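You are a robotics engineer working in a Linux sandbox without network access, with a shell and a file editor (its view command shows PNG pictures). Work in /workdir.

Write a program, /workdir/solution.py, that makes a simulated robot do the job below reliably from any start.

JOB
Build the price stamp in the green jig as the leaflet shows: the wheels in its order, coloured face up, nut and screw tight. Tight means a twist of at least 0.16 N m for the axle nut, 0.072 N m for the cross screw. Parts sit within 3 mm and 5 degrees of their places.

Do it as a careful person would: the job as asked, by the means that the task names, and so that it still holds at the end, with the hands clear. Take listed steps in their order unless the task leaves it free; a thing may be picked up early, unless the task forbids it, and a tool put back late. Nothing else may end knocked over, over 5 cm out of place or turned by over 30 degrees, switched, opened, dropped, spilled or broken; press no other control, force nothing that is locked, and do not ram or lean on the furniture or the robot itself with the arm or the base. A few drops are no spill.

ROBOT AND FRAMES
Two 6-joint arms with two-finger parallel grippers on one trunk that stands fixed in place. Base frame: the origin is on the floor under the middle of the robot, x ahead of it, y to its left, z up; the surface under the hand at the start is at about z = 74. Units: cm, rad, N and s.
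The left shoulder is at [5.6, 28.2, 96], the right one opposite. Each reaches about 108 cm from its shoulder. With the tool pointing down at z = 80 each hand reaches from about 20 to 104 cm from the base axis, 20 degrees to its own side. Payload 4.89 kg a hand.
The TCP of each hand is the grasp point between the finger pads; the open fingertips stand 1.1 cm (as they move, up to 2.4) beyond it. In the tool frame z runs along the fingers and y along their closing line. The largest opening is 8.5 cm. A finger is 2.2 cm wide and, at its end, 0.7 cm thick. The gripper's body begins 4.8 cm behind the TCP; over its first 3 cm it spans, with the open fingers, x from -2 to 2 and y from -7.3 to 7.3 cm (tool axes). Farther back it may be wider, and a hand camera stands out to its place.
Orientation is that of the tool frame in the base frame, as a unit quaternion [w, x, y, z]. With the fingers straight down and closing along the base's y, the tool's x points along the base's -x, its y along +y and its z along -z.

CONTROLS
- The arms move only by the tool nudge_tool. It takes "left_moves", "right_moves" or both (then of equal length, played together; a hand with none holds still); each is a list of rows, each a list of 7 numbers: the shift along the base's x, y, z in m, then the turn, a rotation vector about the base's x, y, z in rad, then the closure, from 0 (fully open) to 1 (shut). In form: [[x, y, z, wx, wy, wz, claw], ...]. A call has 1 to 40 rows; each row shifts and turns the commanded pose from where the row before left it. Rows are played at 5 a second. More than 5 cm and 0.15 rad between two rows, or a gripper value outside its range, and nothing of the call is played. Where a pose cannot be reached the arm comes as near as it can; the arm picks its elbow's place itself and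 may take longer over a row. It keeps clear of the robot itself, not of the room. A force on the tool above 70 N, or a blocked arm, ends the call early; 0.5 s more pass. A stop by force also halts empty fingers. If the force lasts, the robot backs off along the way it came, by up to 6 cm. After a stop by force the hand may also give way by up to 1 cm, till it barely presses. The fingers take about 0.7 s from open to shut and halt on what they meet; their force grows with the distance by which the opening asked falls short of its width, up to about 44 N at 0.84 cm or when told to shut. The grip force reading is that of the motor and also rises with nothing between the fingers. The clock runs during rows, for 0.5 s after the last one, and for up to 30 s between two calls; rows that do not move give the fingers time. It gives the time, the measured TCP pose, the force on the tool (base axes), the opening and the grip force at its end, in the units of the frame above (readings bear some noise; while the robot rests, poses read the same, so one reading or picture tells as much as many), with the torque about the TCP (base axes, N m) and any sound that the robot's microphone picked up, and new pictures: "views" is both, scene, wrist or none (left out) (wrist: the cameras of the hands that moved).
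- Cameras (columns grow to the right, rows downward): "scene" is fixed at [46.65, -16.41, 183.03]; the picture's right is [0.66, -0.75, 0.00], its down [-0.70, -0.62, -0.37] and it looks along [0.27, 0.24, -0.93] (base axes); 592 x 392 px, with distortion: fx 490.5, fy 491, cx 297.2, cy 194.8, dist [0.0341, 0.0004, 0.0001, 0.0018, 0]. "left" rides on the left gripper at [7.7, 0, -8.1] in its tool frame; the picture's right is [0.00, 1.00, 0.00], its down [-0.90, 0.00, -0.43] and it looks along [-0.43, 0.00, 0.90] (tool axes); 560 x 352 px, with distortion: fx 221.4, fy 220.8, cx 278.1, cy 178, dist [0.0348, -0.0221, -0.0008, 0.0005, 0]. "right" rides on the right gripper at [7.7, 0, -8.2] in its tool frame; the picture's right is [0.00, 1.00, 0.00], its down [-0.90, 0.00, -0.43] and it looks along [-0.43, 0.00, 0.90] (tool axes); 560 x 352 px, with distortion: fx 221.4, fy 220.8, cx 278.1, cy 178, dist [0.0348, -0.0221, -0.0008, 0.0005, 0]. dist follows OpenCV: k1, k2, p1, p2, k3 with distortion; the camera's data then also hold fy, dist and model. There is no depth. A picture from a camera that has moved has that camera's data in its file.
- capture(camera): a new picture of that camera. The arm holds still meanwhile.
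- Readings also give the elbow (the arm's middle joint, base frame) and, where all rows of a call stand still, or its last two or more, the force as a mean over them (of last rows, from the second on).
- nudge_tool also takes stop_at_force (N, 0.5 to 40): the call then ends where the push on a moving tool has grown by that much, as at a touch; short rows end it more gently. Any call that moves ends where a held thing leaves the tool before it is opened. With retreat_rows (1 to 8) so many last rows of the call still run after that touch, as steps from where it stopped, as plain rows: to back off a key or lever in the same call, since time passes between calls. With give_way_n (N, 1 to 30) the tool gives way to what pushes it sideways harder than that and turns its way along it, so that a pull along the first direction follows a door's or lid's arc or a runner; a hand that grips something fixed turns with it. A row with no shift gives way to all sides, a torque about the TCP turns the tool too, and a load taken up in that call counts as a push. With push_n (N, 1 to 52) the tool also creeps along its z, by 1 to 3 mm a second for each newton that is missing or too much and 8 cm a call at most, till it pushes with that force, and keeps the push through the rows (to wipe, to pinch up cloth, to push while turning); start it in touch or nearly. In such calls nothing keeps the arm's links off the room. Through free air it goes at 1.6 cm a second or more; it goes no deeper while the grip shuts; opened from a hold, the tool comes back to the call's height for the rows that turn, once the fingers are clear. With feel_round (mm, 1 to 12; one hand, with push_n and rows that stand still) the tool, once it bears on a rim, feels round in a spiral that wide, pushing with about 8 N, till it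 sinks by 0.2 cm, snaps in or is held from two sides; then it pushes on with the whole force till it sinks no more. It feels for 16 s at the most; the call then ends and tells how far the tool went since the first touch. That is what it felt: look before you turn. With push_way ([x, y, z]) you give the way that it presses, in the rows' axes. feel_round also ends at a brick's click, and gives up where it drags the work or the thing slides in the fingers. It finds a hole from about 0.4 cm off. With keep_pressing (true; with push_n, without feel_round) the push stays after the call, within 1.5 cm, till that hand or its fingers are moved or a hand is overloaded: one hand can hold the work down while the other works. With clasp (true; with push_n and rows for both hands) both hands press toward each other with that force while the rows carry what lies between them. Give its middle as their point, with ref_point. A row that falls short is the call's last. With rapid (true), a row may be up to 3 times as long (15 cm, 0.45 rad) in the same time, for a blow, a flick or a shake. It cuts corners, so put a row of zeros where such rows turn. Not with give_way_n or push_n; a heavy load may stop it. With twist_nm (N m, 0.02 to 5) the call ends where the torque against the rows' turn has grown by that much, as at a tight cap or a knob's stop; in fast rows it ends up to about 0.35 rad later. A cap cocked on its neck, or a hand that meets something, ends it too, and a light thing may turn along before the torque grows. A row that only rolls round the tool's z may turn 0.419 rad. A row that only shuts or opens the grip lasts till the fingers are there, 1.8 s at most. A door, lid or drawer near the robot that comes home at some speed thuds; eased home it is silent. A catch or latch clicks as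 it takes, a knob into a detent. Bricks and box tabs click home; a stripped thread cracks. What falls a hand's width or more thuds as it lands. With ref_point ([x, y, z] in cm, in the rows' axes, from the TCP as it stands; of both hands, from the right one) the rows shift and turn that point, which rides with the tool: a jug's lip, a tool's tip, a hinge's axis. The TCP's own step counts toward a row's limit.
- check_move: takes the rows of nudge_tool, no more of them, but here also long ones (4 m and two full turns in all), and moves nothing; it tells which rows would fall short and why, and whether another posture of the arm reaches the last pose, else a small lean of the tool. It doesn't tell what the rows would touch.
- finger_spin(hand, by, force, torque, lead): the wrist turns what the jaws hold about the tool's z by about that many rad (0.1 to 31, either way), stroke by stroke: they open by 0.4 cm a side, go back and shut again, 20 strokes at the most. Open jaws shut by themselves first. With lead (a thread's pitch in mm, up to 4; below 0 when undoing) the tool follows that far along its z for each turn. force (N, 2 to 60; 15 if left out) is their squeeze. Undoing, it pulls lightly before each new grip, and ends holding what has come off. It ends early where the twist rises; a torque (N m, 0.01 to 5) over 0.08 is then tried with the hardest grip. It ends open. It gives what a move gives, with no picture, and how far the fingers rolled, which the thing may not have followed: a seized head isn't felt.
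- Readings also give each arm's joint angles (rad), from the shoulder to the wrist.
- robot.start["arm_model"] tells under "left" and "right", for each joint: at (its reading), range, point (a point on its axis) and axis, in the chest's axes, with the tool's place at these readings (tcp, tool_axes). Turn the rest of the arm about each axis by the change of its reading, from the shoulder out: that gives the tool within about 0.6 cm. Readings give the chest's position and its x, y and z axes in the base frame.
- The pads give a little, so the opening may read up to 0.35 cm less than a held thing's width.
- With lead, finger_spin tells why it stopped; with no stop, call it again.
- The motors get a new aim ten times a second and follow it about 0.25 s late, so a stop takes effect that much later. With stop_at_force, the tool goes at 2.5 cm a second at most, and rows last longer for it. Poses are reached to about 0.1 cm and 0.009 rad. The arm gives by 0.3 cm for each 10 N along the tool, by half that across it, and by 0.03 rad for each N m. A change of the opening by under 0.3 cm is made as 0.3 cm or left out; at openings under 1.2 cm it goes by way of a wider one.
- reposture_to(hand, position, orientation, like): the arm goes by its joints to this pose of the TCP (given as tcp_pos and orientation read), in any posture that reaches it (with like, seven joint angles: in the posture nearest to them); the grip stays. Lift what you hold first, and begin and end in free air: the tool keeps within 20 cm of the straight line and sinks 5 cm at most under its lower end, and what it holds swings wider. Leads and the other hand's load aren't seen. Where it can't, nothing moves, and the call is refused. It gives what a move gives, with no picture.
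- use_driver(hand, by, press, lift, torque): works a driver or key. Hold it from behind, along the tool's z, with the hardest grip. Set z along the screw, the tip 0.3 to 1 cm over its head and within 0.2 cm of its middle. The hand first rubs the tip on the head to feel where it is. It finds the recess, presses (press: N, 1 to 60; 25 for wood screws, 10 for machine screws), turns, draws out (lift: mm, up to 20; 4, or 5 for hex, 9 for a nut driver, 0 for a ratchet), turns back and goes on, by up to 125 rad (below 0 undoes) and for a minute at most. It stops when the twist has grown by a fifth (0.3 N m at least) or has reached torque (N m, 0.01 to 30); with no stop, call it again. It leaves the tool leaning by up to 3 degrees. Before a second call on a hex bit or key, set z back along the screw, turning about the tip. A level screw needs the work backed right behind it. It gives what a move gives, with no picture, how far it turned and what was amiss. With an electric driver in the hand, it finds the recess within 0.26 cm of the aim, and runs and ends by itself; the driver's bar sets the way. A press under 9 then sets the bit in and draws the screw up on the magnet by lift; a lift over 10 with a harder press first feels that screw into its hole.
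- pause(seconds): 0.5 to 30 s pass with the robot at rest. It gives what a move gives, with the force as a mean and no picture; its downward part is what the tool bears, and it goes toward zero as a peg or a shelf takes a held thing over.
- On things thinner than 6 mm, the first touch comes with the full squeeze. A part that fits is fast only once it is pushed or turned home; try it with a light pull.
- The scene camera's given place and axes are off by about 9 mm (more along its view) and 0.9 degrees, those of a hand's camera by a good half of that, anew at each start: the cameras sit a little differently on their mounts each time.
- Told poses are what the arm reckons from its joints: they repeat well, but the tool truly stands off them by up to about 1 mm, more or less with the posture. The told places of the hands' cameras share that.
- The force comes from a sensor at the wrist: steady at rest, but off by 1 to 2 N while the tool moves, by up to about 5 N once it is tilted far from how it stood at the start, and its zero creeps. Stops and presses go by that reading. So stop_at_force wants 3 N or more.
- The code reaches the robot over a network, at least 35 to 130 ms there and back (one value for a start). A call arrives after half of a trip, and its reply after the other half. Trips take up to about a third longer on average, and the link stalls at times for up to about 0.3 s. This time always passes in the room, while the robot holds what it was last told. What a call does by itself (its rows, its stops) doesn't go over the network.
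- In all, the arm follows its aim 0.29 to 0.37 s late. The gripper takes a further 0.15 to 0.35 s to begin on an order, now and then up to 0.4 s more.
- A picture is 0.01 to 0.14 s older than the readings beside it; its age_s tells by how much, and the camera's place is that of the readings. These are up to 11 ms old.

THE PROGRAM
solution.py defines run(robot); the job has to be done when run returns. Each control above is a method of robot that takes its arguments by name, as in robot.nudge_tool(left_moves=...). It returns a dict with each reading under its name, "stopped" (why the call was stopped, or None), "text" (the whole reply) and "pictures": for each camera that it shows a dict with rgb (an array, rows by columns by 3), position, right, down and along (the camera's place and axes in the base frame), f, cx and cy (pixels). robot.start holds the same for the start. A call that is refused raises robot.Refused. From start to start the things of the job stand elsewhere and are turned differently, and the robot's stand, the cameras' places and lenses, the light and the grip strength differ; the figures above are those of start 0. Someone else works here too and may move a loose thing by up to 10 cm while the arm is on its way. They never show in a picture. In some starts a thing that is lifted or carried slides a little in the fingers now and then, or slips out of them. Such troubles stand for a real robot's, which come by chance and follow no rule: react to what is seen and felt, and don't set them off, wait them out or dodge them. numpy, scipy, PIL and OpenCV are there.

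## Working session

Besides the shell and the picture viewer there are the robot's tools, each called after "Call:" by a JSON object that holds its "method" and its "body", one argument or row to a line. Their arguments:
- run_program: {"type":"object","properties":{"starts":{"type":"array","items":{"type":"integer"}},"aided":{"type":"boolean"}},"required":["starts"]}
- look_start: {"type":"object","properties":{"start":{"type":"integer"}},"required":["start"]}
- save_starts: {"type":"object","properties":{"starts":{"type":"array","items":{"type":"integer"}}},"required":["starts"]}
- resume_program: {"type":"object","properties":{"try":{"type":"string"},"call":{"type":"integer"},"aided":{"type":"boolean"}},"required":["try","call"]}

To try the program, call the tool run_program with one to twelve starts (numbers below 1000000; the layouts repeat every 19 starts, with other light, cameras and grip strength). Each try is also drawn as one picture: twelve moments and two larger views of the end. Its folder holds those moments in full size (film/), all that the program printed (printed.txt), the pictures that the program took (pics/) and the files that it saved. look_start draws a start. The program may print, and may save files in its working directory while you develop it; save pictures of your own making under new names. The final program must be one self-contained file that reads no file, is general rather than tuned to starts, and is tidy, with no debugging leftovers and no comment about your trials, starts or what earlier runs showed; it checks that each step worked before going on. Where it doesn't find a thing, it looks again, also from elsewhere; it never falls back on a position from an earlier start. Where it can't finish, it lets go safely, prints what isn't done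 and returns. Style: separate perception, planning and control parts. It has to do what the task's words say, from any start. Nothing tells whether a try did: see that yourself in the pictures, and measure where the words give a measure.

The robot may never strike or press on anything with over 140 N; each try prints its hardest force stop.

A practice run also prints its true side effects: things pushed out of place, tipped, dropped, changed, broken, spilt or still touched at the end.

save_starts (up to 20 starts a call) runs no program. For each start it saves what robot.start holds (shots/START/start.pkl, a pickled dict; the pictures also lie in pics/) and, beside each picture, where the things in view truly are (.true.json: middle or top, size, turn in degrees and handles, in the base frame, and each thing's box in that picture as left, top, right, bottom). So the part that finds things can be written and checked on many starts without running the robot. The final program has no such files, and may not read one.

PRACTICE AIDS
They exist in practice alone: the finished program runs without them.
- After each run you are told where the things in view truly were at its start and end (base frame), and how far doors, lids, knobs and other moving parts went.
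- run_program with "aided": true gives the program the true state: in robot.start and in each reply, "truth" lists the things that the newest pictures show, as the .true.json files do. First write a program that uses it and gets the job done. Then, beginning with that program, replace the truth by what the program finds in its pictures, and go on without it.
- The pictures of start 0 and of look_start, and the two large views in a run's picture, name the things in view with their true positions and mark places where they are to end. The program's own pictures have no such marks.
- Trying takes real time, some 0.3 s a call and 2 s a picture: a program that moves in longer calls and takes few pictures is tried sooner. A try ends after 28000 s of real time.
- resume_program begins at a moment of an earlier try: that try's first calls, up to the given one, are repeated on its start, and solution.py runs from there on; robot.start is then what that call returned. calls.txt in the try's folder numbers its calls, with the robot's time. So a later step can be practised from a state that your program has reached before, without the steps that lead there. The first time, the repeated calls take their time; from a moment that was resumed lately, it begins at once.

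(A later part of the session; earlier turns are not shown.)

```bash
cd /workdir; cat dev/p9_control.py
```

```text
# ======================================================================================
# Control: looking round
# ======================================================================================

# Where each hand surveys from: offsets from the jig's middle, heading and tilt (degrees)
SURVEY = {
    "left": [(-25, 0, 0, 0), (-2, 3, 0, 0), (-2, 28, 0, 0), (8, 35, 15, 20), (-25, 28, 0, 0), (-20, 30, 75, 20)],
    "right": [(-25, -5, 0, 0), (-2, -8, 0, 0), (-2, -28, 0, 0), (8, -38, 0, 20), (-2, -46, 0, 0), (-25, -35, 0, 0)]}
# How the jig is viewed for calibration: heading, tilt, distance, and aim to the side
CALIBRATION = [(0, 0, 32, 0), (0, 0, 23, -10), (0, 0, 23, 10), (0, 25, 26, 0),
               (60, 0, 23, 0), (100, 0, 30, 0), (-60, 0, 23, 0), (-100, 0, 30, 0)]


class Scout:
    """Takes the cameras round and finds things with them."""

    def __init__(self, pilot):
        self.pilot, self.room, self.arms = pilot, pilot.room, pilot.arms
        self.survey_views, self.taken = [], []
        self.falls = {}  # for each kind, where such a part was lost last

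    def get_bearings(self):
        """Finds the jig, the leaflet and the walls, and calibrates both cameras on the jig."""
        views, jig, leaflet = [], None, None
        for x, y, z in ((48, 24, 104), (44, 14, 110), (54, 30, 108)):
            for arm in self.arms:
                for tool in (pose((x, y * arm.side, z), DOWN),
                             pose((x + 4, y * arm.side, z), tool_axes(rad(-15 * arm.side), rad(28)))):
                    views.append(self.pilot.view_from(arm, tool))
            jig = find_jig(views) if jig is None else jig
            leaflet = None if jig is None else find_leaflet(views[1::2], jig)
            if leaflet is not None:
                break
        else:
            raise Setback("the jig and its leaflet were not found")
        self.room.jig, self.room.easels = Body(JIG_SHAPE, jig), [Body(EASEL_SHAPE, leaflet)]
        for arm in reversed(self.arms):
            views += self.calibrate(arm)
        self.room.easels = [Body(EASEL_SHAPE, refit_leaflet(views, leaflet))]
        walls = (find_wall(views, self.room.jig.frame, outward, np.arange(near, far, 0.3), self.room.easels)
                 for outward, near, far in ((-EX, 35, 85), (EY, 20, 60)))
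        self.room.walls = [(normal, offset - 1) for normal, offset in filter(None, walls)]

    def calibrate(self, arm):
        views = []
        for further in (0, 4):
            middle = apply(self.room.jig.frame, (5, 0, 1))
            tools = (viewpoint(self.room, arm, middle + EY * aside, rad(heading), far + further, rad(tilt), CRUISE + 1)
                     for heading, tilt, far, aside in CALIBRATION)
            views += [self.pilot.view_from(arm, tool) for tool in tools if tool is not None]
            jig = calibrate(views, self.room.jig.frame) if len(views) > 3 else None
            if jig and jig.support > 0.5:
                self.room.jig = jig
                return views
        raise Setback(f"the {arm.hand} camera could not be calibrated on the jig")

    def read_leaflet(self):
        leaflet, arm, views = self.room.easels[0].frame, self.arms[0], []
        for x, heading, distance in ((3, 0, 32), (12, -15, 28), (-6, 10, 30), (3, 0, 40)):
            target = apply(leaflet @ SHEET, (x, 25, 1))
            tool = viewpoint(self.room, arm, target, rad(heading), distance, rad(48), CRUISE)
            if tool is not None:
                views.append(self.pilot.view_from(arm, tool))
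                order = read_wheel_order(views, refit_leaflet(views, leaflet))
                if order:
                    return order
        raise Setback("the order of the wheels could not be read from the leaflet")

    def survey(self, height=98.0, shift=(0.0, 0.0)):
        middle = apply(self.room.jig.frame, (5, 0, 0))[:2] + shift
        self.survey_views, self.taken = [], []
        for arm in sorted(self.arms, key=lambda arm: arm not in self.pilot.busy):
            for x, y, heading, tilt in SURVEY[arm.hand]:
                tools = (pose((*(middle + (x - back, y - arm.side * back)), height), tool_axes(rad(heading), rad(tilt)))
                         for back in (0, 4, 8, 12))
                tool = next((tool for tool in tools if self.room.admits(Rig(arm, FULL_OPENING), tool)), None)
                if tool is not None:
                    self.survey_views.append(self.pilot.view_from(arm, tool))

    def close_views(self, target, distance, blockers, heading=None, tilt=0.0):
        for arm in self.pilot.nearest_first(target):
            first = arm.linkage.bearing(pose(target, DOWN)) - rad(35) if heading is None else heading
            tools = close_viewpoints(self.room, arm, target, distance, first, blockers, tilt)
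            if tools:
                return [self.pilot.view_from(arm, tool) for tool in tools]
        return []

    def ways_to_lie(self, kind):
        return [kind, kind.upset] if kind.upset and kind in self.falls else [kind]

    def inspect(self, kind, lead, follow=True):
        """Looks closely at a lead, and round it if the part has been moved; gives (part, views) or None."""
        blockers = self.room.blockers(self.room.strays.get(kind))
        views = self.close_views(lead.middle, kind.distance, all_but_jig(blockers))
        if not views:
            return None
        part = best_fit(self.ways_to_lie(kind), views, lead.frame, blockers)
        if lean_of(part.frame) > UPSET_LEAN and part.support > 0.45:
            x, y, _ = part.frame[:3, 2] * math.copysign(1, part.frame[0, 2])
            views += self.close_views(part.middle, kind.distance, all_but_jig(blockers), math.atan2(y, x), rad(25))
            part = best_fit(self.ways_to_lie(kind), views, part.frame, blockers)
        if part.support > (Upset if lean_of(part.frame) > UPSET_LEAN else kind).least_support:
            return part, views
        nearby = candidates(kind, views[-1:], blockers, self.room.holds, 4) if follow else []
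        if nearby and nearby[0].support > kind.least_support - 0.1:
            return self.inspect(kind, nearby[0], False)
        return None

    def searches(self, kind):
        """Sets of views to search, with what stood in them and is gone: round a fall, then ever new surveys."""
        if kind in self.falls:
            yield self.close_views(np.array([*self.falls[kind][:2], TABLE + 1.0]), 28, []), []
        if kind is not CROSS_SCREW:
            yield self.survey_views, self.taken
        for height, shift in ((93, (0, 0)), (99, (-7, 6)), (91, (5, -6))):
            self.survey(height, shift)
            yield self.survey_views, []

    def leads(self, kind):
        """Ever more places where such a part may lie."""
        for views, gone in self.searches(kind):
            blockers = self.room.blockers(self.room.strays.get(kind)) + gone
            for way in [kind] if gone else self.ways_to_lie(kind):
                likeliest = candidates(way, views, blockers, self.room.holds)[:4]
                yield from (body for body in likeliest if body.support > 0.33)

    def find(self, kind, lead=None):
        """A loose part of that kind, and the close views that show it."""
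        for body in itertools.chain([lead] if lead else [], self.leads(kind)):
            found = self.inspect(kind, body)
            if found:
                if kind in self.room.strays:
                    self.room.strays[kind] = found[0]
                return found
        raise Setback(f"no {kind.name} was found")

    def check(self, part, rise=0.0, heading=55):
        """Where a part of the stamp truly sits; it is sought up to that far above its pose."""
        views = self.close_views(part.middle, 21, [], yaw_of(self.room.jig.frame) + rad(heading))
        return refit_placed(views, part, rise, self.room.blockers(part)), views


# ======================================================================================
# Control: building the stamp
# ======================================================================================

ATTEMPTS = 14
# Where a part that has caught is tried next: rings of six spots
PECKS = [rot(EZ * rad(start + turn)) @ EX * radius
         for radius, start in ((1, 0), (1.73, 30), (2, 0)) for turn in (0, 180, 60, 240, 120, 300)]


class Builder:
    def __init__(self, robot):
        self.left, self.right = self.arms = [Arm(robot, hand) for hand in ("left", "right")]
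        self.room = Room()
        self.pilot = Pilot(self.arms, self.room)
        self.scout = Scout(self.pilot)
        self.plate = None
        self.steps = None
        self.unchecked = None  # (arm, part, whether it was felt to go home) for a part that was set in last
        self.first_places = {}
        self.screw_tight = False

    def prepare(self):
        self.scout.get_bearings()
        self.steps = assembly_steps(self.scout.read_leaflet())
        self.plate = self.room.jig.frame @ pose((0, 0, JIG_TOP + 0.02))
        self.scout.survey()
        self.clear_the_jig(self.steps[1])

    def assemble(self):
        while self.steps:
            self.persist(self.steps[0], self.use_screwdriver if self.steps[0].kind is SCREWDRIVER else self.mount)
            self.steps.pop(0)
        self.square_handle()

    def left_to_do(self):
        if self.steps is None:
            return "the whole stamp"
        return ", ".join([*(step.kind.name for step in self.steps), "squaring the handle"])

    def clear_the_jig(self, block_step):
        """Notes where the two tall parts stand, and takes the block away if it lies on the jig."""
        for kind in (AXLE_PLATE, HANDLE_BLOCK):
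            self.room.strays[kind], _ = self.scout.find(kind)
        footprint = apply(inverse(self.plate), self.room.strays[HANDLE_BLOCK].points) * (1, 1, 0.05)
        if AXLE_SHAPE.depth(footprint).max() > -1.5:
            self.persist(block_step, None)

    def persist(self, step, mount):
        """Gets a part and mounts it, or lays it aside; after a setback it is sought anew."""
        lead, touched = self.room.strays.get(step.kind), []
        for _ in range(ATTEMPTS):
            if not self.unchecked:
                part, views = self.scout.find(step.kind, lead)
                if felt_tray_under(part, touched):
                    part, touched = step.kind.refit(views, shifted(part.frame, EZ * TRAY_FLOOR), []), []
                clutter = clutter_points(views, self.scout.survey_views, part.middle, [*self.room.easels, part])
                lead = part
            try:
                if self.unchecked:
                    part, clutter = self.misfit(step), np.zeros((0, 3))
                    if not part:
                        return
                arms = self.pilot.nearest_first(part.middle)
                grasp = plan_grasp(self.room, arms, step, self.plate, part, clutter, touched)
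                if not self.pick(step.kind, part, grasp):
                    touched.append(self.back_off(grasp))
                elif mount and grasp.direct:
                    mount(step, grasp.arm)
                    if not self.unchecked:
                        return
                else:
                    lead = self.lay_down(step.kind, grasp.arm)
                    if not mount:
                        return
            except Setback as setback:
                print(f"{step.kind.name}: {setback}; trying again")
                lead, touched = self.recover(step, lead), touched[-2:]
        raise Setback(f"the {step.kind.name} could not be fitted")

    def recover(self, step, lead):
        """Empties the hands; tells where the part lies, unless it has fallen."""
        if self.left.load and self.left.load.shape is DRIVER_SHAPE:
            with contextlib.suppress(Setback):
                self.hand_back(step)
        for arm in self.arms:
            if arm.load:
                with contextlib.suppress(Setback):
                    lead = self.lay_down(step.kind, arm)
            if arm.load:
                raise Impasse(f"the {step.kind.name} could not be laid down")
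            if arm.lost_at is not None:
                arm.release()
                lead, self.scout.falls[step.kind], arm.lost_at = None, arm.lost_at, None
        return lead

    def pick(self, kind, part, grasp):
        """Takes the part up; False if the fingers met something on their way down."""
        arm, pinch, level = grasp.arm, grasp.pinch, grasp.tool[2, 3]
        above = shifted(grasp.tool, EZ * (part.points[:, 2].max() - apply(part.frame, pinch.point)[2] + 2.2))
        self.pilot.travel(arm, Rig(arm, pinch.opening).raised(above))
        arm.grip(pinch.opening)
        self.pilot.travel(arm, above)
        arm.settle(above)
        if not kind.still_at(arm.look(), part, self.room.blockers(part)):
            raise Setback("it is no longer where it was seen")
        self.first_places.setdefault(kind, part.frame)
        touched = arm.lower(level - pinch.sink, [level])
        if touched and arm.tool[2, 3] > level + 0.25:
            return False
        arm.take(pinch, part.shape, part.frame)
        self.scout.taken.append(part)
        self.room.strays.pop(kind, None)
        arm.lift(2.0, 0.5)
        return True

    @staticmethod
    def back_off(grasp):
        """Lifts the hand off what it met; gives points there for the next plan to avoid."""
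        arm, half = grasp.arm, grasp.arm.opening / 2
        tips = apply(arm.tool, [(0, side * (half + 0.35), fingertip(arm.opening)) for side in (-1, 1)])
        arm.lift(2.0)
        return tips

    def set_down(self, arm, goal):
        self.pilot.travel(arm, shifted(goal, EZ * 5))
        arm.lower(goal[2, 3] - 1.2, [goal[2, 3]])

    def lay_down(self, kind, arm):
        """Lays the load on a free spot in front of the jig, within reach of both hands."""
        middle = apply(self.room.jig.frame, (3, -20, 0))
        clutter = clutter_points([], self.scout.survey_views, middle, self.room.easels + self.scout.taken, 24, 0.6)
        for _ in range(3):
            goal = plan_laying(self.room, arm.rig, kind, clutter)
            self.set_down(arm, goal)
            if arm.tool[2, 3] < goal[2, 3] + 0.8:
                break
            clutter = np.vstack([clutter, apply(goal, arm.load.points)])
            arm.lift(2.0)
        else:
            arm.lower(goal[2, 3] - 1.2, [goal[2, 3]])
        part = Body(kind.shape, arm.tool @ arm.load.frame)
        arm.release()
        self.unchecked = None
        arm.lift(2.0)
        if kind in (AXLE_PLATE, HANDLE_BLOCK):
            self.room.strays[kind] = part
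        return part

    def hand_over(self, step):
        """The right hand offers what it holds across, and the left takes it end on."""
        upright = step.kind.upright
        self.pilot.travel(self.right, plan_offering(self.room))
        self.right.load = refit_held(self.right.look(), self.right.load)
        part = Body(upright.shape, self.right.tool @ self.right.load.frame @ upright.frame)
        self.take_over(self.left, self.right, plan_taking(part.frame, step.end_on), step.end_on, part)

    def hand_back(self, step):
        """The reverse of the hand-over."""
        pinch, upright = step.pinches[0], step.kind.upright
        offered = plan_offering(self.room) @ inverse(pinch.tool(math.pi, 0)) @ upright.frame
        self.pilot.travel(self.left, plan_taking(offered, step.end_on))
        self.left.load = refit_held(self.left.look(), self.left.load)
        part = Body(step.kind.shape, self.left.tool @ self.left.load.frame @ inverse(upright.frame))
        self.take_over(self.right, self.left, part.frame @ pinch.tool(math.pi, 0), pinch, part)

    def take_over(self, taker, giver, goal, pinch, part):
        def short_of(tool, distance):
            return tool @ pose((0, 0, -distance))

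        taker.grip(pinch.opening)
        self.pilot.busy.add(taker)
        try:
            taker.move(short_of(goal, 14), short_of(goal, 6))
            taker.move(short_of(goal, 0.9), stride=0.5, stop_at_force=6)
            taker.settle(short_of(goal, 0.9))
            taker.feel(goal, stride=0.1, stop_at_force=4)
            taker.take(pinch, part.shape, part.frame)
            giver.release()
            giver.feel(short_of(giver.tool, 4), stride=0.5)
            giver.move(short_of(giver.tool, 8))
        finally:
            taker.move(short_of(goal, 10), stride=2.0)

    def aim(self, step, arm):
        """From one picture of the load and the stamp: the tool's pose with the load in its seat."""
        view, taken = arm.look(), arm.load
        arm.load = refit_held(view, taken)
        slide = offset_between(taken.frame, arm.load.frame)
        if arm.load.support < 0.3 or norm(slide[:3]) > 0.35 or norm(slide[3:5]) > rad(4):
            raise Setback("it has shifted in the fingers")

        def refit(body):
            blockers = [*self.room.blockers(body), Body(arm.load.shape, view.tool @ arm.load.frame)]
            return fit([view], body.shape, body.frame, (0.3, 0.3, 0.01, 0, 0, 0.01), blockers=blockers)

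        stamp = {body.shape: body for body in self.room.stamp}
        if step.kind is AXLE_PLATE:
            plate = refit(self.room.jig).frame @ pose((0, 0, JIG_TOP + 0.02))
        elif step.end_on:
            plate = refit(stamp[COVER_SHAPE]).frame @ pose((0, 0, -COVER_SEAT))
        else:
            plate = refit(stamp[AXLE_SHAPE]).frame
        if step.kind is COVER_PLATE:
            plate = level_pose(plate[:3, 3], yaw_of(self.room.jig.frame))
        return step.goal(plate, arm.load.frame)

    def mount(self, step, arm):
        """Brings the load into its seat and lets go; a threaded part is then run down."""
        if step.end_on:
            self.hand_over(step)
            arm = self.left
        part, felt_home = self.insert(step, arm)
        arm.release()
        if step.thread:
            self.screw_down(arm, part, step.thread)
        else:
            self.unchecked = arm, part, felt_home
            arm.feel(arm.rig.raised(arm.tool, self.plate[2, 3] + AXLE + 1), stride=0.7)

    def misfit(self, step):
        """Looks at the part that was set in. If it sits right it counts as fitted; else it is given as it sits."""
        arm, part, felt_home = self.unchecked
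        with self.room.including(part):
            looks = (self.scout.check(part, step.ledges[0], turn)[0] for turn in (55, 90))
            seen = next((body for body in looks if body.support > (0.4 if felt_home else 0.66)), None)
        if seen and not step.accepts(offset_between(part.frame, seen.frame)):
            self.unchecked = arm, part, False
            return seen
        self.unchecked = None
        if seen:
            part.frame = level_pose((*seen.frame[:2, 3], part.frame[2, 3]), yaw_of(seen.frame))
        elif not felt_home:
            arm.lost_at = part.middle
            raise Setback("it is not in its seat")
        self.room.stamp.append(part)
        if step.kind is AXLE_PLATE:
            self.plate = part.frame
        return None

    def insert(self, step, arm):
        """Takes the load as far in as it goes. Gives the part as it is to sit, and whether it was felt to."""
        for _ in range(2):
            self.pilot.travel(arm, step.hover(self.plate, step.goal(self.plate, arm.load.frame)))
            goal, load = self.aim(step, arm), arm.load
            try:
                height = self.nest(arm, goal) if step.kind is AXLE_PLATE else self.feel_in(step, arm, goal)
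            except Slip:
                arm.lost_at, height = None, math.inf
            held, seat = arm.tool @ load.frame, apply(self.plate, step.seat)
            if not arm.load or height < step.let_go_under:
                place = (*held[:2, 3], seat[2]) if step.thread else seat
                return Body(load.shape, level_pose(place, yaw_of(held))), height < 0.2
            arm.lift(2.0)
        raise Setback("it would not go in")

    @staticmethod
    def nest(arm, goal):
        """Sets the axle plate in its pocket. Gives the height at which it ends."""
        start, *way = plan_nesting(goal, arm.load.frame)
        arm.settle(start)
        arm.feel(*way, stride=0.1, turn=0.02, stop_at_force=20)
        return ((arm.tool - goal) @ arm.load.frame)[2, 3]

    def feel_in(self, step, arm, goal):
        """Lowers the load; where it catches it is tried round about. Gives the height at which it ends."""
        overhang = max(0.0, fingertip(arm.opening) - arm.load.points[:, 2].max())
        level, wary = step.ledges[0] + 0.5, [goal[2, 3] + ledge for ledge in (*step.ledges, overhang)]
        bottom = max(goal[2, 3] - 0.3, self.plate[2, 3] + AXLE - PALM + 0.25)
        spot, pecks = shifted(goal, EZ * level), iter(())
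        while True:
            arm.settle(spot)
            touched = arm.lower(bottom, wary)
            height = (arm.tool - goal)[2, 3]
            if height < overhang + 0.2 or not touched:
                return height - overhang
            if height < level - 0.2:
                entered = height < step.ledges[0] - 0.2
                level, middle = height, pose(arm.tool[:3, 3], goal[:3, :3])
                pecks = iter(PECKS[:6] if entered and step.on_axle else PECKS)
                pitch = 0.07 if entered else 0.12
            offset = next(pecks, None)
            if offset is None:
                return height
            arm.play([[0, 0, 0.25, 0, 0, 0]])
            spot = shifted(middle, offset * pitch + EZ * 0.25)

    def screw_down(self, arm, part, thread):
        """Turns the part that was just set on its thread by hand: the nut till it is tight, the screw half way."""
        is_nut, started, tight = part.shape is NUT_SHAPE, False, False
        arm.settle(level_pose(part.frame[:3, 3], split_axes(arm.tool[:3, :3])[0]) @ thread.pinch.tool(0, 0))
        for angle in thread.spells:
            tight = arm.spin(angle, thread.lead, thread.twist) and is_nut
            found = arm.opening > thread.pinch.width - 0.3
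            started |= found
            if tight or not found:
                break
        arm.release()
        arm.lift(3.0)
        if not started:
            arm.lost_at = part.middle
            raise Setback("it is not on its thread")
        part.frame = shifted(part.frame, -EZ * thread.travel)
        self.room.stamp.append(part)
        if is_nut:
            seen, _ = self.scout.check(part, thread.travel)
            if not tight or seen.support > 0.4 and seen.frame[2, 3] > part.frame[2, 3] + 0.3:
                raise Impasse("the nut does not go home and tight")

    def tighten(self, step, arm):
        """Drives the screw till it has come up to its twist, and then withstands that a second time."""
        turn = math.inf
        for _ in range(9):
            self.pilot.travel(arm, step.hover(self.plate, step.goal(self.plate, arm.load.frame)))
            arm.settle(self.aim(step, arm))
            before, turn = turn, arm.drive(SCREW_TWIST)
            self.screw_tight = before < math.inf and turn < 1.0
            arm.lift(2.0)
            if self.screw_tight:
                return
        raise Setback("the screw did not come tight")

    def use_screwdriver(self, step, arm):
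        """Tightens the screw, and puts the screwdriver back where it lay."""
        if not self.screw_tight:
            self.hand_over(step)
            self.tighten(step, self.left)
            self.hand_back(step)
        self.set_down(arm, self.first_places[step.kind] @ inverse(refit_held(arm.look(), arm.load).frame))
        arm.release()
        arm.lift(3.0)

    def square_handle(self):
        """Tightening drags the block round on its pins; a pinch at the knob evens it out with the cover."""
        stamp = {body.shape: body for body in self.room.stamp}
        for tries_left in reversed(range(4)):
            block, views = self.scout.check(stamp[BLOCK_SHAPE])
            cover = refit_placed(views, stamp[COVER_SHAPE], 0.0, self.room.blockers(stamp[COVER_SHAPE]))
            if min(block.support, cover.support) < 0.45:
                raise Setback("the stamp is not seen to stand in its place")
            skews = np.array([wrap(yaw_of(body.frame) - yaw_of(self.room.jig.frame)) for body in (block, cover)])
            skew = np.average(skews, weights=(4, 3))
            if abs(skew) < rad(0.9) or not tries_left:
                break
            turn = -skew - math.copysign(rad(1.0), skew)
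            place = (*block.frame[:2, 3], stamp[BLOCK_SHAPE].frame[2, 3])
            self.pinch_knob(level_pose(place, yaw_of(block.frame) + turn))
        if abs(skews).max() > rad(4.5):
            raise Setback("the handle block stays askew")

    def pinch_knob(self, block):
        """Shuts the fingers where the knob of a block at that pose would be."""
        arm, goal = self.left, block @ BY_KNOB.tool(math.pi, 0)
        self.pilot.travel(arm, Rig(arm, BY_KNOB.opening).raised(goal))
        arm.grip(BY_KNOB.opening)
        self.pilot.travel(arm, shifted(goal, EZ * 3))
        arm.settle(shifted(goal, EZ * 3))
        if not arm.lower(goal[2, 3], [goal[2, 3]]):
            arm.grip(0)
            arm.release()
        arm.lift(3.0)

    def stand_back(self):
        """Sets down whatever is still held, and takes both hands out of the way."""
        for arm in self.arms:
            with contextlib.suppress(Setback, arm.robot.Refused):
                if arm.load:
                    arm.lower(arm.tool[2, 3] + TABLE - apply(arm.tool, arm.load.points)[:, 2].min() - 0.5, [])
                    arm.release()
                self.pilot.park(arm)


def run(robot):
    builder = Builder(robot)
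    try:
        builder.prepare()
        builder.assemble()
        print("The stamp is built.")
    except Exception as trouble:
        print(f"Stopped: {trouble}. Not done: {builder.left_to_do()}.")
    builder.stand_back()
```

```bash
cd /workdir; cat dev/p8_arm.py; ls runs | tail -30; cat tmp/t50.py; cat tmp/lg.sh; cat tmp/dbg.py
```

```text
# ======================================================================================
# Control: one arm
# ======================================================================================

class Arm:
    def __init__(self, robot, hand):
        self.robot, self.hand, self.reply = robot, hand, robot.start
        chest = pose(robot.start["chest position"], np.transpose(robot.start["chest axes"]))
        self.linkage = Linkage(robot.start["arm_model"][hand], chest)
        self.mount = Mount(self.tool, robot.start["pictures"][hand])
        self.side = 1 if hand == "left" else -1
        self.closure = 0.0
        self.load, self.pinch, self.load_width, self.lost_at = None, None, 0.0, None

    def reading(self, name):
        return np.array(self.reply[f"{self.hand}_{name}"], float)

    @property
    def tool(self):
        w, x, y, z = self.reading("orientation")
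        return pose(self.reading("tcp_pos"), Rotation.from_quat([x, y, z, w]).as_matrix())

    @property
    def opening(self):
        return float(self.reading("opening"))

    @property
    def rig(self):
        return Rig(self, self.opening, self.load)

    def play(self, steps, **options):
        """Plays steps of [shift in cm, turn]; tells whether they were stopped."""
        rows = [[*(float(v) / 100 for v in step[:3]), *map(float, step[3:]), self.closure] for step in steps]
        for first in range(0, len(rows), 40):
            self.reply = self.robot.nudge_tool(**{f"{self.hand}_moves": rows[first:first + 40]}, **options)
            if self.load and self.opening < 0.8 * self.load_width - 0.1:
                self.load, self.lost_at = None, self.tool[:3, 3]
                raise Slip("it slipped out of the fingers")
            if self.reply["stopped"]:
                return True
        return False

    def feel(self, *goals, stride=0.4, turn=0.12, **options):
        """Goes straight from goal to goal; tells whether it was stopped."""
        way = [self.tool]
        for goal in goals:
            if norm(offset_between(way[-1], goal)) > 1e-4:
                way += self.linkage.between(way[-1], goal, stride, turn)
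        steps = [[*(b[:3, 3] - a[:3, 3]), *rotvec(b[:3, :3] @ a[:3, :3].T)] for a, b in itertools.pairwise(way)]
        return self.play(steps + [np.zeros(6)], **options)

    def move(self, *goals, stride=4.0, **options):
        """Goes through free air."""
        if self.feel(*goals, stride=stride, **options) or norm((self.tool - goals[-1])[:3, 3]) > 1.0:
            raise Setback(f"the {self.hand} arm was held up on its way")

    def settle(self, goal, tolerance=0.025):
        """Goes to a goal close by and works off the error that the joints' friction leaves."""
        for _ in range(4):
            self.feel(goal, stride=1.0)
            if norm((self.tool - goal)[:2, 3]) < tolerance:
                break

    def lower(self, bottom, wary):
        """Goes straight down till it touches, slowly round the wary heights; tells whether it touched."""
        height, steps = self.tool[2, 3], []
        while height > bottom + 0.01:
            slow = any(-0.25 < height - level < 0.7 for level in wary)
            steps.append(min(0.1 if slow else 0.35, height - bottom))
            height -= steps[-1]
        return self.play([[0, 0, -step, 0, 0, 0] for step in [*steps, 0]], stop_at_force=4)

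    def lift(self, height, stride=1.0):
        self.feel(shifted(self.tool, EZ * height), stride=stride)

    def grip(self, opening):
        self.load = None
        closure = float(np.clip(1 - opening / FULL_OPENING, 0, 1))
        if closure != self.closure:
            self.closure = closure
            self.play(np.zeros((3, 6)))

    def take(self, pinch, shape, frame):
        """Shuts the fingers on a part at that pose and checks its width."""
        self.grip(0)
        if not pinch.holds_at(self.opening):
            self.grip(max(pinch.opening, self.opening + 0.8))
            raise Setback("the fingers did not shut on the part as planned")
        held = inverse(self.tool) @ frame
        self.load = Body(shape, shifted(held, -EY * apply(held, pinch.point)[1]))
        self.pinch, self.load_width = pinch, self.opening

    def release(self):
        self.grip(self.opening + 0.9)

    def spin(self, angle, lead, twist):
        """Turns what lies between the fingers; tells whether it withstood the twist and stayed put."""
        self.load = None
        self.reply = self.robot.finger_spin(hand=self.hand, by=angle, force=20, torque=twist, lead=lead)
        self.closure = 1 - self.opening / FULL_OPENING
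        return "rose to the torque" in (self.reply["stopped"] or "") and self.reply["fingers rolled"] < 1.0

    def drive(self, twist):
        """Works the screwdriver that it holds over a screw. Gives the turn after which the twist was reached."""
        self.reply = self.robot.use_driver(hand=self.hand, by=40.0, press=10, lift=4, torque=twist)
        return self.reply["turned"] if "twist" in (self.reply["stopped"] or "") else math.inf

    def look(self):
        picture = self.robot.capture(camera=self.hand)["pictures"][self.hand]
        return View(picture, self.mount, self.reading("tcp_pos"), self.opening)


class Pilot:
    """Moves one arm at a time through the room, with the other one parked."""

    def __init__(self, arms, room):
        self.arms, self.room, self.busy = arms, room, set(arms)
        self.rests = {arm: pose((42, 33 * arm.side, 102), DOWN) for arm in arms}
        room.parked = {arm: Rig(arm, FULL_OPENING).spheres(self.rests[arm]) for arm in arms}

    def nearest_first(self, point):
        return sorted(self.arms, key=lambda arm: norm(arm.linkage.base - point) - 10 * (arm in self.busy))

    def park(self, arm):
        if arm in self.busy:
            arm.move(*self.room.route(arm.rig, arm.tool, self.rests[arm]))
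            self.busy.remove(arm)

    def travel(self, arm, goal):
        for other in self.arms:
            if other is not arm:
                self.park(other)
        self.busy.add(arm)
        *across, last = self.room.route(arm.rig, arm.tool, goal)
        if across[-1][2, 3] < last[2, 3] + 1.5:
            arm.move(*across, last)
        else:
            arm.move(*across)
            arm.move(last, stride=0.5, stop_at_force=8)

    def view_from(self, arm, tool):
        if arm.opening < FULL_OPENING - 0.5:
            arm.move(arm.rig.raised(arm.tool), stride=2.0)
            arm.grip(FULL_OPENING)
        self.travel(arm, tool)
        return arm.look()


041_start78
041_start79
041_start80
041_start81
042_start81
043_start82
043_start83
043_start84
043_start85
043_start86
043_start87
043_start88
043_start89
043_start90
043_start91
043_start92
043_start93
044_start86
045_start100
045_start101
045_start102
045_start103
045_start104
045_start105
045_start94
045_start95
045_start96
045_start97
045_start98
045_start99
exec(open('/workdir/dev/util.py').read())
import re,collections
class Rec: pass
_G=globals()
class _U(pickle.Unpickler):
    def persistent_load(s,k): return None if k=='ROBOT' else WHEELS[k[1]] if isinstance(k,tuple) else _G[k]
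    def find_class(s,m,n):
        return _G[n] if n in _G and isinstance(_G[n],type) and not m.startswith(('numpy','builtins','scipy')) else super().find_class(m,n)
out=collections.defaultdict(list)
for run in sys.argv[1:]:
    log=open(run+'/log.txt').read().split('\n')
    last=None
    for l in log:
        m=re.search(r'check .*\[(\d+), (\d+)\]',l)
        if m: last=m.groups()
        m=re.search(r'#(\d+) STEP ([a-z ]+)',l)
        if m and last and 'aside' not in l and 'screw' not in l:
            b=_U(open(run+'/ck%04d.pkl'%int(m.group(1)),'rb')).load()
            st=b.steps[0]; vs=[ld(run+'/w%04d.pkl'%int(n)) for n in last]
            part=Body(st.kind.shape,b.plate@pose(st.seat))
            bl=b.room.blockers()
            r=refit_placed(vs,part,st.ledges[0],bl)
            o=offset_between(part.frame,r.frame)
            out[st.kind.name.split()[-1]].append((r.support,np.hypot(*o[:2]),o[2],st.kind.likeness(vs,r.frame,bl)))
for k,v in out.items():
    print(k); print(np.array(sorted(v,reverse=True)[:8]))
#!/bin/bash
# lg.sh RUN [from] [to]: condensed log
cat /workdir/runs/$1*/log.txt | grep -v -e "  at \[" -e "lower free" -e " again " | sed -e 's/^ *[0-9]* #//' -e 's/np.float64//g' -e 's/  */ /g' -e 's/ l0.0//' -e 's/| true [a-z ]*/T/' | cut -c1-${W:-150} | sed -n "${2:-1},${3:-9999}p"


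# ---- dev logging (not part of the final program)
import pickle, time, builtins, traceback
np.set_printoptions(precision=2,suppress=True,linewidth=200)
_log=open('log.txt','w'); _S={'t':0,'truth':{},'n':0,'views':[]}
def LOG(*a): builtins.print('%6.0f #%d'%(_S['t'],_S['n']),*a,file=_log,flush=True)
def print(*a): builtins.print(*a); LOG('PRINT',*a)
def show(F): return '%s y%.1f l%.1f'%(F[:3,3],np.degrees(yaw_of(F)),np.degrees(lean_of(F)))
def showt(T): h,s=split_axes(T[:3,:3]); return '%s h%.0f t%.0f'%(T[:3,3],np.degrees(h),np.degrees(norm(s)))
class Rec:
    def __init__(s,robot): s.r=robot; s.start=robot.start; s.Refused=robot.Refused
    def __getattr__(s,k):
        def f(**kw):
            r=getattr(s.r,k)(**kw); _S['n']+=1; _S['t']=r.get('t',_S['t'])
            st=r.get('stopped')
            if st and 'changed by as much' not in st: LOG('   STOP',k,st[:150])
            for line in r.get('text','').split('\n'):
                if any(w in line.lower() for w in ('sound','heard','thud','click','crack','short')): LOG('   TEXT',line[:200])
            if k=='finger_spin':
                h=kw['hand']; LOG('   spin',r.get('fingers rolled'),r.get('strokes'),r[h+'_tcp_pos'],r[h+'_wrist_force'],r[h+'_torque'],'op',r[h+'_opening'])
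            if k=='use_driver':
                h=kw['hand']; LOG('   driver',r[h+'_tcp_pos'],r[h+'_wrist_force'],r[h+'_torque'],'op',r[h+'_opening'],' / '.join(l for l in r['text'].split('\n') if not l.startswith(('left_','right_','chest','t:','left joints','right joints'))))
            _S.setdefault('tz',[]).append((r.get('left_torque') or [0]*3)[2])
            if r.get('truth'): _S['truth']=r['truth']
            return r
        return f
def wrapm(owner,name,after=None,before=None):
    old=getattr(owner,name) if not isinstance(owner,dict) else owner[name]
    static=not isinstance(owner,dict) and isinstance(owner.__dict__[name],staticmethod)
    def new(*a,**k):
        if before: before(*a,**k)
        t0=time.process_time()
        r=old(*a,**k)
        _S['dt']=time.process_time()-t0
        if after: after(r,*a,**k)
        return r
    if isinstance(owner,dict): owner[name]=new
    else: setattr(owner,name,staticmethod(new) if static else new)
def near_truth(p):
    if not _S['truth']: return ''
    t=min(_S['truth'],key=lambda t:norm(np.array(t['centre'])-p)); return '| true %s %s y%s l%s'%(t['name'],t['centre'],t['yaw'],t['tilt'])
def _look(v,arm):
    v.hand=arm.hand; v.n=_S['n']
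    pickle.dump(dict(rgb=np.clip(v.rgb,0,255).astype(np.uint8),tool=v.tool,opening=v.opening,focal=v.focal,centre=v.centre,dist=v.dist,true=v.mount.true,told=v.mount.told,load=arm.load and arm.load.frame,truth=_S['truth']),open('w%04d.pkl'%v.n,'wb'))
_G=globals()
wrapm(Arm,'look',_look)
wrapm(Arm,'take',None,lambda a,p,s,f:LOG('  at',showt(a.tool)))
wrapm(Arm,'grip',lambda r,a,o:o==0 and LOG('  shut',a.hand,a.opening,'gf',a.reading('gripper_force')))
wrapm(Arm,'lower',lambda r,a,b,w:LOG('    lower','touch' if r else 'free',a.tool[:3,3],'over last %.2f'%(a.tool[2,3]-w[-1]) if w else '','op',a.opening))
wrapm(Scout,'get_bearings',lambda r,s:LOG('jig',show(s.room.jig.frame),'%.2f'%s.room.jig.support,'easel',show(s.room.easels[0].frame),'walls',[round(o,1) for n,o in s.room.walls]))
wrapm(Scout,'read_leaflet',lambda r,s:LOG('order',r))
wrapm(Scout,'survey',lambda r,s,*a:LOG('survey',a,[v.n for v in s.survey_views]))
wrapm(_G,"best_fit",lambda r,ks,vs,*a:LOG(" seen",ks[0].name,len(ks),show(r.frame),"z",r.frame[:3,2],"s%.2f"%r.support,[v.n for v in vs],near_truth(r.middle)))
wrapm(_G,'fit',lambda r,vs,sh,f,sp,**k:sp[:3]==(.1,.1,.02) and LOG('  again',(r.frame-f)[:3,3],'s%.2f'%r.support) or sp[:3]==(.3,.3,.01) and LOG('  stamp',(r.frame-f)[:3,3],'s%.2f'%r.support))
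wrapm(_G,'refit_placed',lambda r,vs,p,rise,b:p.shape is COVER_SHAPE and not rise and LOG('  cover',show(r.frame),'s%.2f'%r.support,near_truth(r.middle)))
wrapm(Scout,'check',lambda r,s,p,*a:LOG('  check',show(r[0].frame),'off',offset_between(p.frame,r[0].frame)[:3],'s%.2f'%r[0].support,[v.n for v in r[1]],near_truth(r[0].middle)))
wrapm(_G,'candidates',lambda r,k,vs,*a:LOG(' leads',k.name,type(k).__name__,len(vs),[(np.round(b.middle[:2]).tolist(),round(float(b.support),2)) for b in r[:4]],'%.0fs'%_S['dt']))
wrapm(_G,'plan_grasp',lambda g,room,arms,step,plate,part,cl,tc:LOG(' grasp',g.arm.hand,showt(g.tool),'w',g.pinch.width,'direct' if g.direct else 'STAGE','leeway %.2f'%Rig(g.arm,g.pinch.opening).leeway(g.tool,np.vstack([room.points(part),cl])),len(cl),'%.1fs'%_S['dt']))
wrapm(_G,'plan_laying',lambda r,*a:LOG(' lay at',showt(r),'%.1fs'%_S['dt']))
wrapm(_G,'refit_held',lambda r,v,l:LOG('  held',v.n,(r.frame-l.frame)[:3,3],np.degrees(rotvec(r.frame[:3,:3]@l.frame[:3,:3].T)),'s%.2f'%r.support))
wrapm(Builder,'aim',lambda r,b,step,arm:LOG('  goal',showt(r),'seat',show(r@arm.load.frame)))
wrapm(Builder,'nest',lambda r,a,g:LOG('  nest %.2f'%r,a.reading('wrist_force')))
_named={id(v):k for k,v in list(_G.items()) if isinstance(v,(Shape,Kind,Pinch,type)) and not k.startswith('_') and getattr(v,'__module__',None)==Shape.__module__}
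_named.update({id(v):('W',k) for k,v in WHEELS.items()})
class _P(pickle.Pickler):
    def persistent_id(s,o): return 'ROBOT' if isinstance(o,Rec) else _named.get(id(o))
class _U(pickle.Unpickler):
    def persistent_load(s,k): return s.robot if k=='ROBOT' else WHEELS[k[1]] if isinstance(k,tuple) else _G[k]
def _step(b,step,m):
    LOG('STEP',step.kind.name,'' if m else 'aside')
    if m:
        vs=b.scout.survey_views; keep=[(v.rgb,v.cache) for v in vs]; replies=[a.reply for a in b.arms]
        for v in vs: v.rgb=np.clip(v.rgb,0,255).astype(np.uint8); v.cache={}
        for a in b.arms: a.reply={k:x for k,x in a.reply.items() if k.startswith(a.hand)}
        with open('ck%04d.pkl'%_S['n'],'wb') as f: _P(f).dump(b)
        for v,(rgb,c) in zip(vs,keep): v.rgb=rgb; v.cache=c
        for a,r in zip(b.arms,replies): a.reply=r
def restore(robot,path):
    with open(path,'rb') as f: u=_U(f); u.robot=robot; b=u.load()
    for v in b.scout.survey_views: v.rgb=v.rgb.astype(np.float32)
    fresh=assembly_steps(['red','blue','blue','yellow','yellow']); b.steps=fresh[-len(b.steps)-(b.steps[-1].kind is not SCREWDRIVER):]; b.__dict__.setdefault('first_places',{}); b.__dict__.setdefault('unchecked',None); b.__dict__.setdefault('screw_tight',False); b.scout.__dict__.setdefault('falls',{})
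    _S['n']=int(path[-8:-4]); return b
wrapm(Builder,'persist',None,_step)
_run=run
wrapm(Builder,'left_to_do',lambda r,b:LOG(traceback.format_exc()))
def run(robot):
    try:
        if 'RESUME' in _G:
            b=restore(Rec(robot),RESUME)
            try: b.assemble(); print('built')
            except (Setback,Impasse) as e: print('Stopped',e)
            b.stand_back()
        else: _run(Rec(robot))
    except Exception: LOG(traceback.format_exc()); raise
```

```bash
cd /workdir; W=220 tmp/lg.sh 045_start103 | tail -40; echo; W=170 tmp/lg.sh 045_start97 | awk '/STEP cross/{f=1} f' | head -90
```

```text
615 goal [64.79 -0.8 84.82] h1 t0 seat [64.77 -0.77 81.13] y91.0
617 lower touch [64.82 -0.82 84.71] over last -0.11 op 0.89
623 spin 10.001 5 [64.83, -0.87, 84.45] [0.6, 0.2, -0.4] [-0.06, 0.07, 0.0] op 1.49
624 spin 9.704 9 [64.81, -0.83, 84.44] [0.3, 0.4, -0.2] [-0.09, 0.02, 0.01] op 1.49
626 STEP screwdriver 
626 leads screwdriver Screwdriver 12 [([48.0, -35.0], 0.72), ([65.0, 6.0], 0.4), ([48.0, -34.0], 0.06), ([67.0, -7.0], 0.03)] 6s
633 seen screwdriver 1 [ 47.97 -35.34 74.5 ] y98.1 l0.7 z [-0. 0.01 1. ] s0.87 [631, 633] T[48.1, -35.3, 76.1] y-80.0 l0
633 grasp right [ 48.01 -35.66 77.3 ] h-82 t1 w 2.95 direct leeway 1.12 648 0.0s
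644 shut right 2.92 gf 33.9
647 held 647 [0.06 0. 0. ] [ 0.38 0.75 -0.66] s0.65
656 shut left 3.13 gf 33.8
663 held 663 [ 0.06 -0.07 0. ] [ 0.58 0.5 -1.77] s0.78
663 stamp [-0.04 0.07 -0. ] s0.79
663 goal [64.87 -0.79 91.53] h2 t1 seat [64.87 -0.78 83.01] y94.4
668 STOP use_driver the bit has found no recess
668 driver [64.66, -0.84, 90.82] [-0.2, 0.0, -1.3] [-0.05, -0.05, -0.03] op 3.13 turned: 2.635 / stopped: the bit has found no recess
671 held 671 [-0.19 0.11 -0. ] [-0.85 0.53 -1.17] s0.76
671 stamp [ 0.03 0.08 -0. ] s0.75
671 goal [64.57 -0.78 91.53] h1 t1 seat [64.84 -0.78 83.01] y94.2
676 driver [64.7, -0.76, 90.74] [0.0, -0.2, -1.2] [0.0, -0.01, -0.02] op 3.13 turned: 0.524
679 held 679 [-0.18 0.03 0. ] [-0.39 0.48 -0.67] s0.65
679 stamp [0.03 0.09 0. ] s0.74
679 goal [64.35 -0.75 91.52] h1 t2 seat [64.87 -0.77 83.01] y95.3
684 STOP use_driver the twist has grown
684 driver [64.73, -0.9, 89.73] [0.0, 0.1, 0.7] [0.01, -0.02, -0.01] op 3.08 turned: 5.184 / stopped: the twist has grown
687 held 687 [ 0.03 -0.05 -0. ] [0.44 0.28 0.18] s0.68
687 stamp [ 0.05 0.09 -0. ] s0.76
687 goal [64.29 -0.76 91.52] h0 t2 seat [64.83 -0.77 83.01] y94.3
692 STOP use_driver the twist has grown
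692 driver [64.58, -0.87, 89.75] [0.3, 0.5, 1.3] [-0.02, -0.08, -0.02] op 3.08 turned: 0.559 / stopped: the twist has grown
695 held 695 [-0.02 0.01 -0. ] [-0.02 -0.05 -0. ] s0.67
704 shut right 2.75 gf 34.1
709 held 709 [ 0.9 -0.09 0.04] [ 4.31 -1.75 -2.25] s0.80
713 lower touch [ 48.09 -36.81 77.44] over last 0.05 op 2.73
721 check [64.74 -0.89 75.35] y-92.8 l0.1 off [ 0.13 -0.01 -0. ] s0.79 [719, 721] T[64.6, -4.0, 78.5] y-93.0 l0
721 cover [64.83 3.4 81.68] y-89.8 l1.4 s0.77 T[64.9, 1.2, 81.8] y-90.0 l0
732 shut left 2.81 gf 33.8
740 check [64.78 -0.83 75.27] y-90.8 l0.7 off [ 0.07 0.04 -0.08] s0.81 [738, 740] T[64.8, -4.0, 78.5] y-91.0 l0
740 cover [64.72 3.51 81.53] y-87.8 l0.5 s0.80 T[64.9, 1.2, 81.8] y-88.0 l0
740 PRINT The stamp is built.

587 STEP cross screw 
614 survey (93, (0, 0)) [589, 591, 593, 595, 597, 599, 604, 606, 608, 610, 612, 614]
614 leads cross screw Screw 12 [([93.0, -17.0], 0.81), ([61.0, -30.0], 0.22), ([62.0, -25.0], 0.14), ([62.0, -32.0], 0.14)] 7s
619 seen cross screw 1 [ 93.02 -16.64 74. ] y172.0 z [-0. -0. 1.] s0.70 [617, 619] T[93.0, -16.5, 74.4] y-12.0 l79
619 grasp right [ 93. -16.79 76.63] h82 t18 w 1.81 STAGE leeway 9.00 0 0.0s
626 lower touch [ 93.01 -16.79 76.56] over last -0.07 op 2.89
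627 shut right 1.79 gf 31.0
628 lay at [54.54 7.46 76.6 ] h30 t18 0.4s
629 STOP nudge_tool stopped in row 6 (right hand): the held thing left the tool; the commanded pose is now the measured one
629 TEXT heard: thud
629 PRINT cross screw: it slipped out of the fingers; trying again
636 leads cross screw Screw 2 [([89.0, -14.0], 0.73), ([71.0, -17.0], 0.12), ([62.0, -26.0], 0.04), ([62.0, -33.0], 0.0)] 2s
640 seen cross screw 2 [ 88.73 -14.15 74. ] y27.0 z [ 0. -0. 1.] s0.73 [638, 640] T[88.8, -14.1, 74.3] y118.0 l79
640 PRINT cross screw: it lies where no hand can take it; trying again
644 seen cross screw 2 [ 88.73 -14.11 74. ] y34.0 z [0. 0. 1.] s0.74 [642, 644] T[88.8, -14.1, 74.3] y118.0 l79
644 PRINT cross screw: it lies where no hand can take it; trying again
648 seen cross screw 2 [ 88.73 -14.15 74. ] y30.0 z [-0. 0. 1.] s0.79 [646, 648] T[88.8, -14.1, 74.3] y118.0 l79
648 PRINT cross screw: it lies where no hand can take it; trying again
652 seen cross screw 2 [ 88.65 -14.15 74. ] y30.0 z [0. 0. 1.] s0.72 [650, 652] T[88.8, -14.1, 74.3] y118.0 l79
652 PRINT cross screw: it lies where no hand can take it; trying again
656 seen cross screw 2 [ 88.69 -14.11 74. ] y34.0 z [-0. 0. 1.] s0.70 [654, 656] T[88.8, -14.1, 74.3] y118.0 l79
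656 PRINT cross screw: it lies where no hand can take it; trying again
660 seen cross screw 2 [ 88.69 -14.18 74. ] y23.0 z [0. 0. 1.] s0.76 [658, 660] T[88.8, -14.1, 74.3] y118.0 l79
660 PRINT cross screw: it lies where no hand can take it; trying again
664 seen cross screw 2 [ 88.69 -14.18 74. ] y38.0 z [0. 0. 1.] s0.67 [662, 664] T[88.8, -14.1, 74.3] y118.0 l79
664 PRINT cross screw: it lies where no hand can take it; trying again
668 seen cross screw 2 [ 88.69 -14.1 74. ] y30.0 z [ 0. -0. 1.] s0.78 [666, 668] T[88.8, -14.1, 74.3] y118.0 l79
668 PRINT cross screw: it lies where no hand can take it; trying again
672 seen cross screw 2 [ 88.73 -14.18 74. ] y26.0 z [0. 0. 1.] s0.74 [670, 672] T[88.8, -14.1, 74.3] y118.0 l79
672 PRINT cross screw: it lies where no hand can take it; trying again
676 seen cross screw 2 [ 88.69 -14.22 74. ] y26.0 z [0. 0. 1.] s0.73 [674, 676] T[88.8, -14.1, 74.3] y118.0 l79
676 PRINT cross screw: it lies where no hand can take it; trying again
680 seen cross screw 2 [ 88.69 -14.11 74. ] y38.0 z [0. 0. 1.] s0.70 [678, 680] T[88.8, -14.1, 74.3] y118.0 l79
680 PRINT cross screw: it lies where no hand can take it; trying again
684 seen cross screw 2 [ 88.69 -14.23 74. ] y14.0 z [0. 0. 1.] s0.66 [682, 684] T[88.8, -14.1, 74.3] y118.0 l79
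684 grasp right [ 88.86 -14.93 76.6 ] h-76 t36 w 1.81 STAGE leeway 9.00 0 0.1s
694 lower touch [ 88.92 -14.92 76.55] over last -0.05 op 2.89
695 shut right 1.86 gf 31.1
696 lay at [55.34 7.92 76.6 ] h30 t36 0.5s
699 lower touch [55.32 7.85 76.6 ] over last 0.00 op 1.86
709 seen cross screw 2 [54.69 7.33 74. ] y132.0 z [-0. 0. 1.] s0.66 [706, 709] T[54.7, 7.5, 74.3] y-138.0 l80
709 grasp right [55.28 6.68 76.41] h-48 t0 w 0.4 direct leeway 4.96 0 0.0s
719 lower touch [55.28 6.65 76.42] over last 0.01 op 1.48
720 shut right 0.42 gf 26.5
723 held 723 [ 0.1 0.01 -0. ] [-0. 0. -0.] s0.68
732 shut left 0.87 gf 30.8
740 held 740 [0.07 0.09 0. ] [-0. 0. -0.] s0.66
740 stamp [-0.07 -0. 0. ] s0.82
740 goal [69.64 9.21 84.81] h1 t0 seat [69.69 9.31 81.13] y90.5
742 lower touch [69.68 9.24 84.69] over last -0.12 op 0.87
748 spin 10.001 5 [69.77, 9.24, 84.4] [-0.4, -0.3, 0.0] [0.03, -0.1, 0.02] op 1.48
749 spin 10.001 5 [69.82, 9.2, 84.35] [-0.3, 0.2, -0.4] [-0.04, -0.11, 0.05] op 1.48
751 STEP screwdriver 
751 leads screwdriver Screwdriver 12 [([61.0, -28.0], 0.63), ([70.0, 16.0], 0.14), ([61.0, -27.0], 0.06), ([72.0, 3.0], 0.02)] 8s
758 seen screwdriver 1 [ 61.06 -28.03 74.5 ] y100.4 l0.3 z [-0. 0. 1.] s0.89 [756, 758] T[61.1, -28.1, 76.1] y-78.0 l0
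758 grasp right [ 61.12 -28.36 77.3 ] h-80 t0 w 2.95 direct leeway 1.16 448 0.0s
766 shut right 2.93 gf 30.9
769 held 769 [ 0.05 -0.02 0.01] [0.46 0.28 0.23] s0.66
778 shut left 3.12 gf 30.7
785 held 785 [-0.01 0.24 0. ] [-1.45 -0.59 -2.25] s0.81
785 stamp [-0.03 -0. -0. ] s0.75
785 goal [69.81 9.27 91.52] h1 t1 seat [69.73 9.31 83. ] y93.8
787 driver [69.81, 9.42, 91.23] [-0.6, -0.4, -1.6] [0.06, -0.14, 0.04] op 3.12 turned: 15.848
790 held 790 [-0.03 0.04 0. ] [-0.35 -0.24 -0.81] s0.81
790 stamp [ 0.05 -0. -0. ] s0.79
790 goal [69.74 9.28 91.52] h-1 t2 seat [69.65 9.31 83. ] y92.6
795 STOP use_driver the twist has grown
795 driver [69.81, 9.42, 90.7] [-0.9, -0.3, 0.0] [0.03, -0.11, 0.06] op 3.12 turned: 2.251 / stopped: the twist has grown
798 held 798 [-0.02 0. 0. ] [-0.12 -0.17 -0.78] s0.78
798 stamp [ 0.05 0. -0. ] s0.82
798 goal [69.71 9.3 91.53] h-2 t2 seat [69.62 9.32 83. ] y92.9
802 STOP use_driver the twist has grown
802 driver [69.77, 9.38, 90.68] [-0.7, -0.2, 0.2] [0.04, -0.14, 0.04] op 3.12 turned: 0.035 / stopped: the twist has grown
805 held 805 [ 0.05 -0.08 0. ] [ 0.86 0.48 -1.31] s0.79
814 shut right 2.85 gf 30.6
819 held 819 [-0.06 -0.01 -0.02] [ 0.13 -1.17 0.55] s0.73
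823 lower touch [ 61.08 -28.25 77.26] over last 0.00 op 2.85
831 check [69.77 9.22 75.35] y-92.8 l0.3 off [0.13 0. 0.01] s0.86 [829, 831] T[69.6, 6.1, 78.5] y-93.0 l0
831 cover [69.86 13.52 81.62] y-92.6 l1.0 s0.80 T[69.8, 11.2, 81.8] y-93.0 l0
842 shut left 2.81 gf 30.9
850 check [69.75 9.28 75.32] y-90.0 l0.6 off [ 0.08 -0.02 -0.03] s0.82 [848, 850] T[69.8, 6.1, 78.5] y-90.0 l0
850 cover [69.7 13.6 81.59] y-89.9 l1.1 s0.69 T[69.8, 11.2, 81.8] y-90.0 l0
850 PRINT The stamp is built.
```

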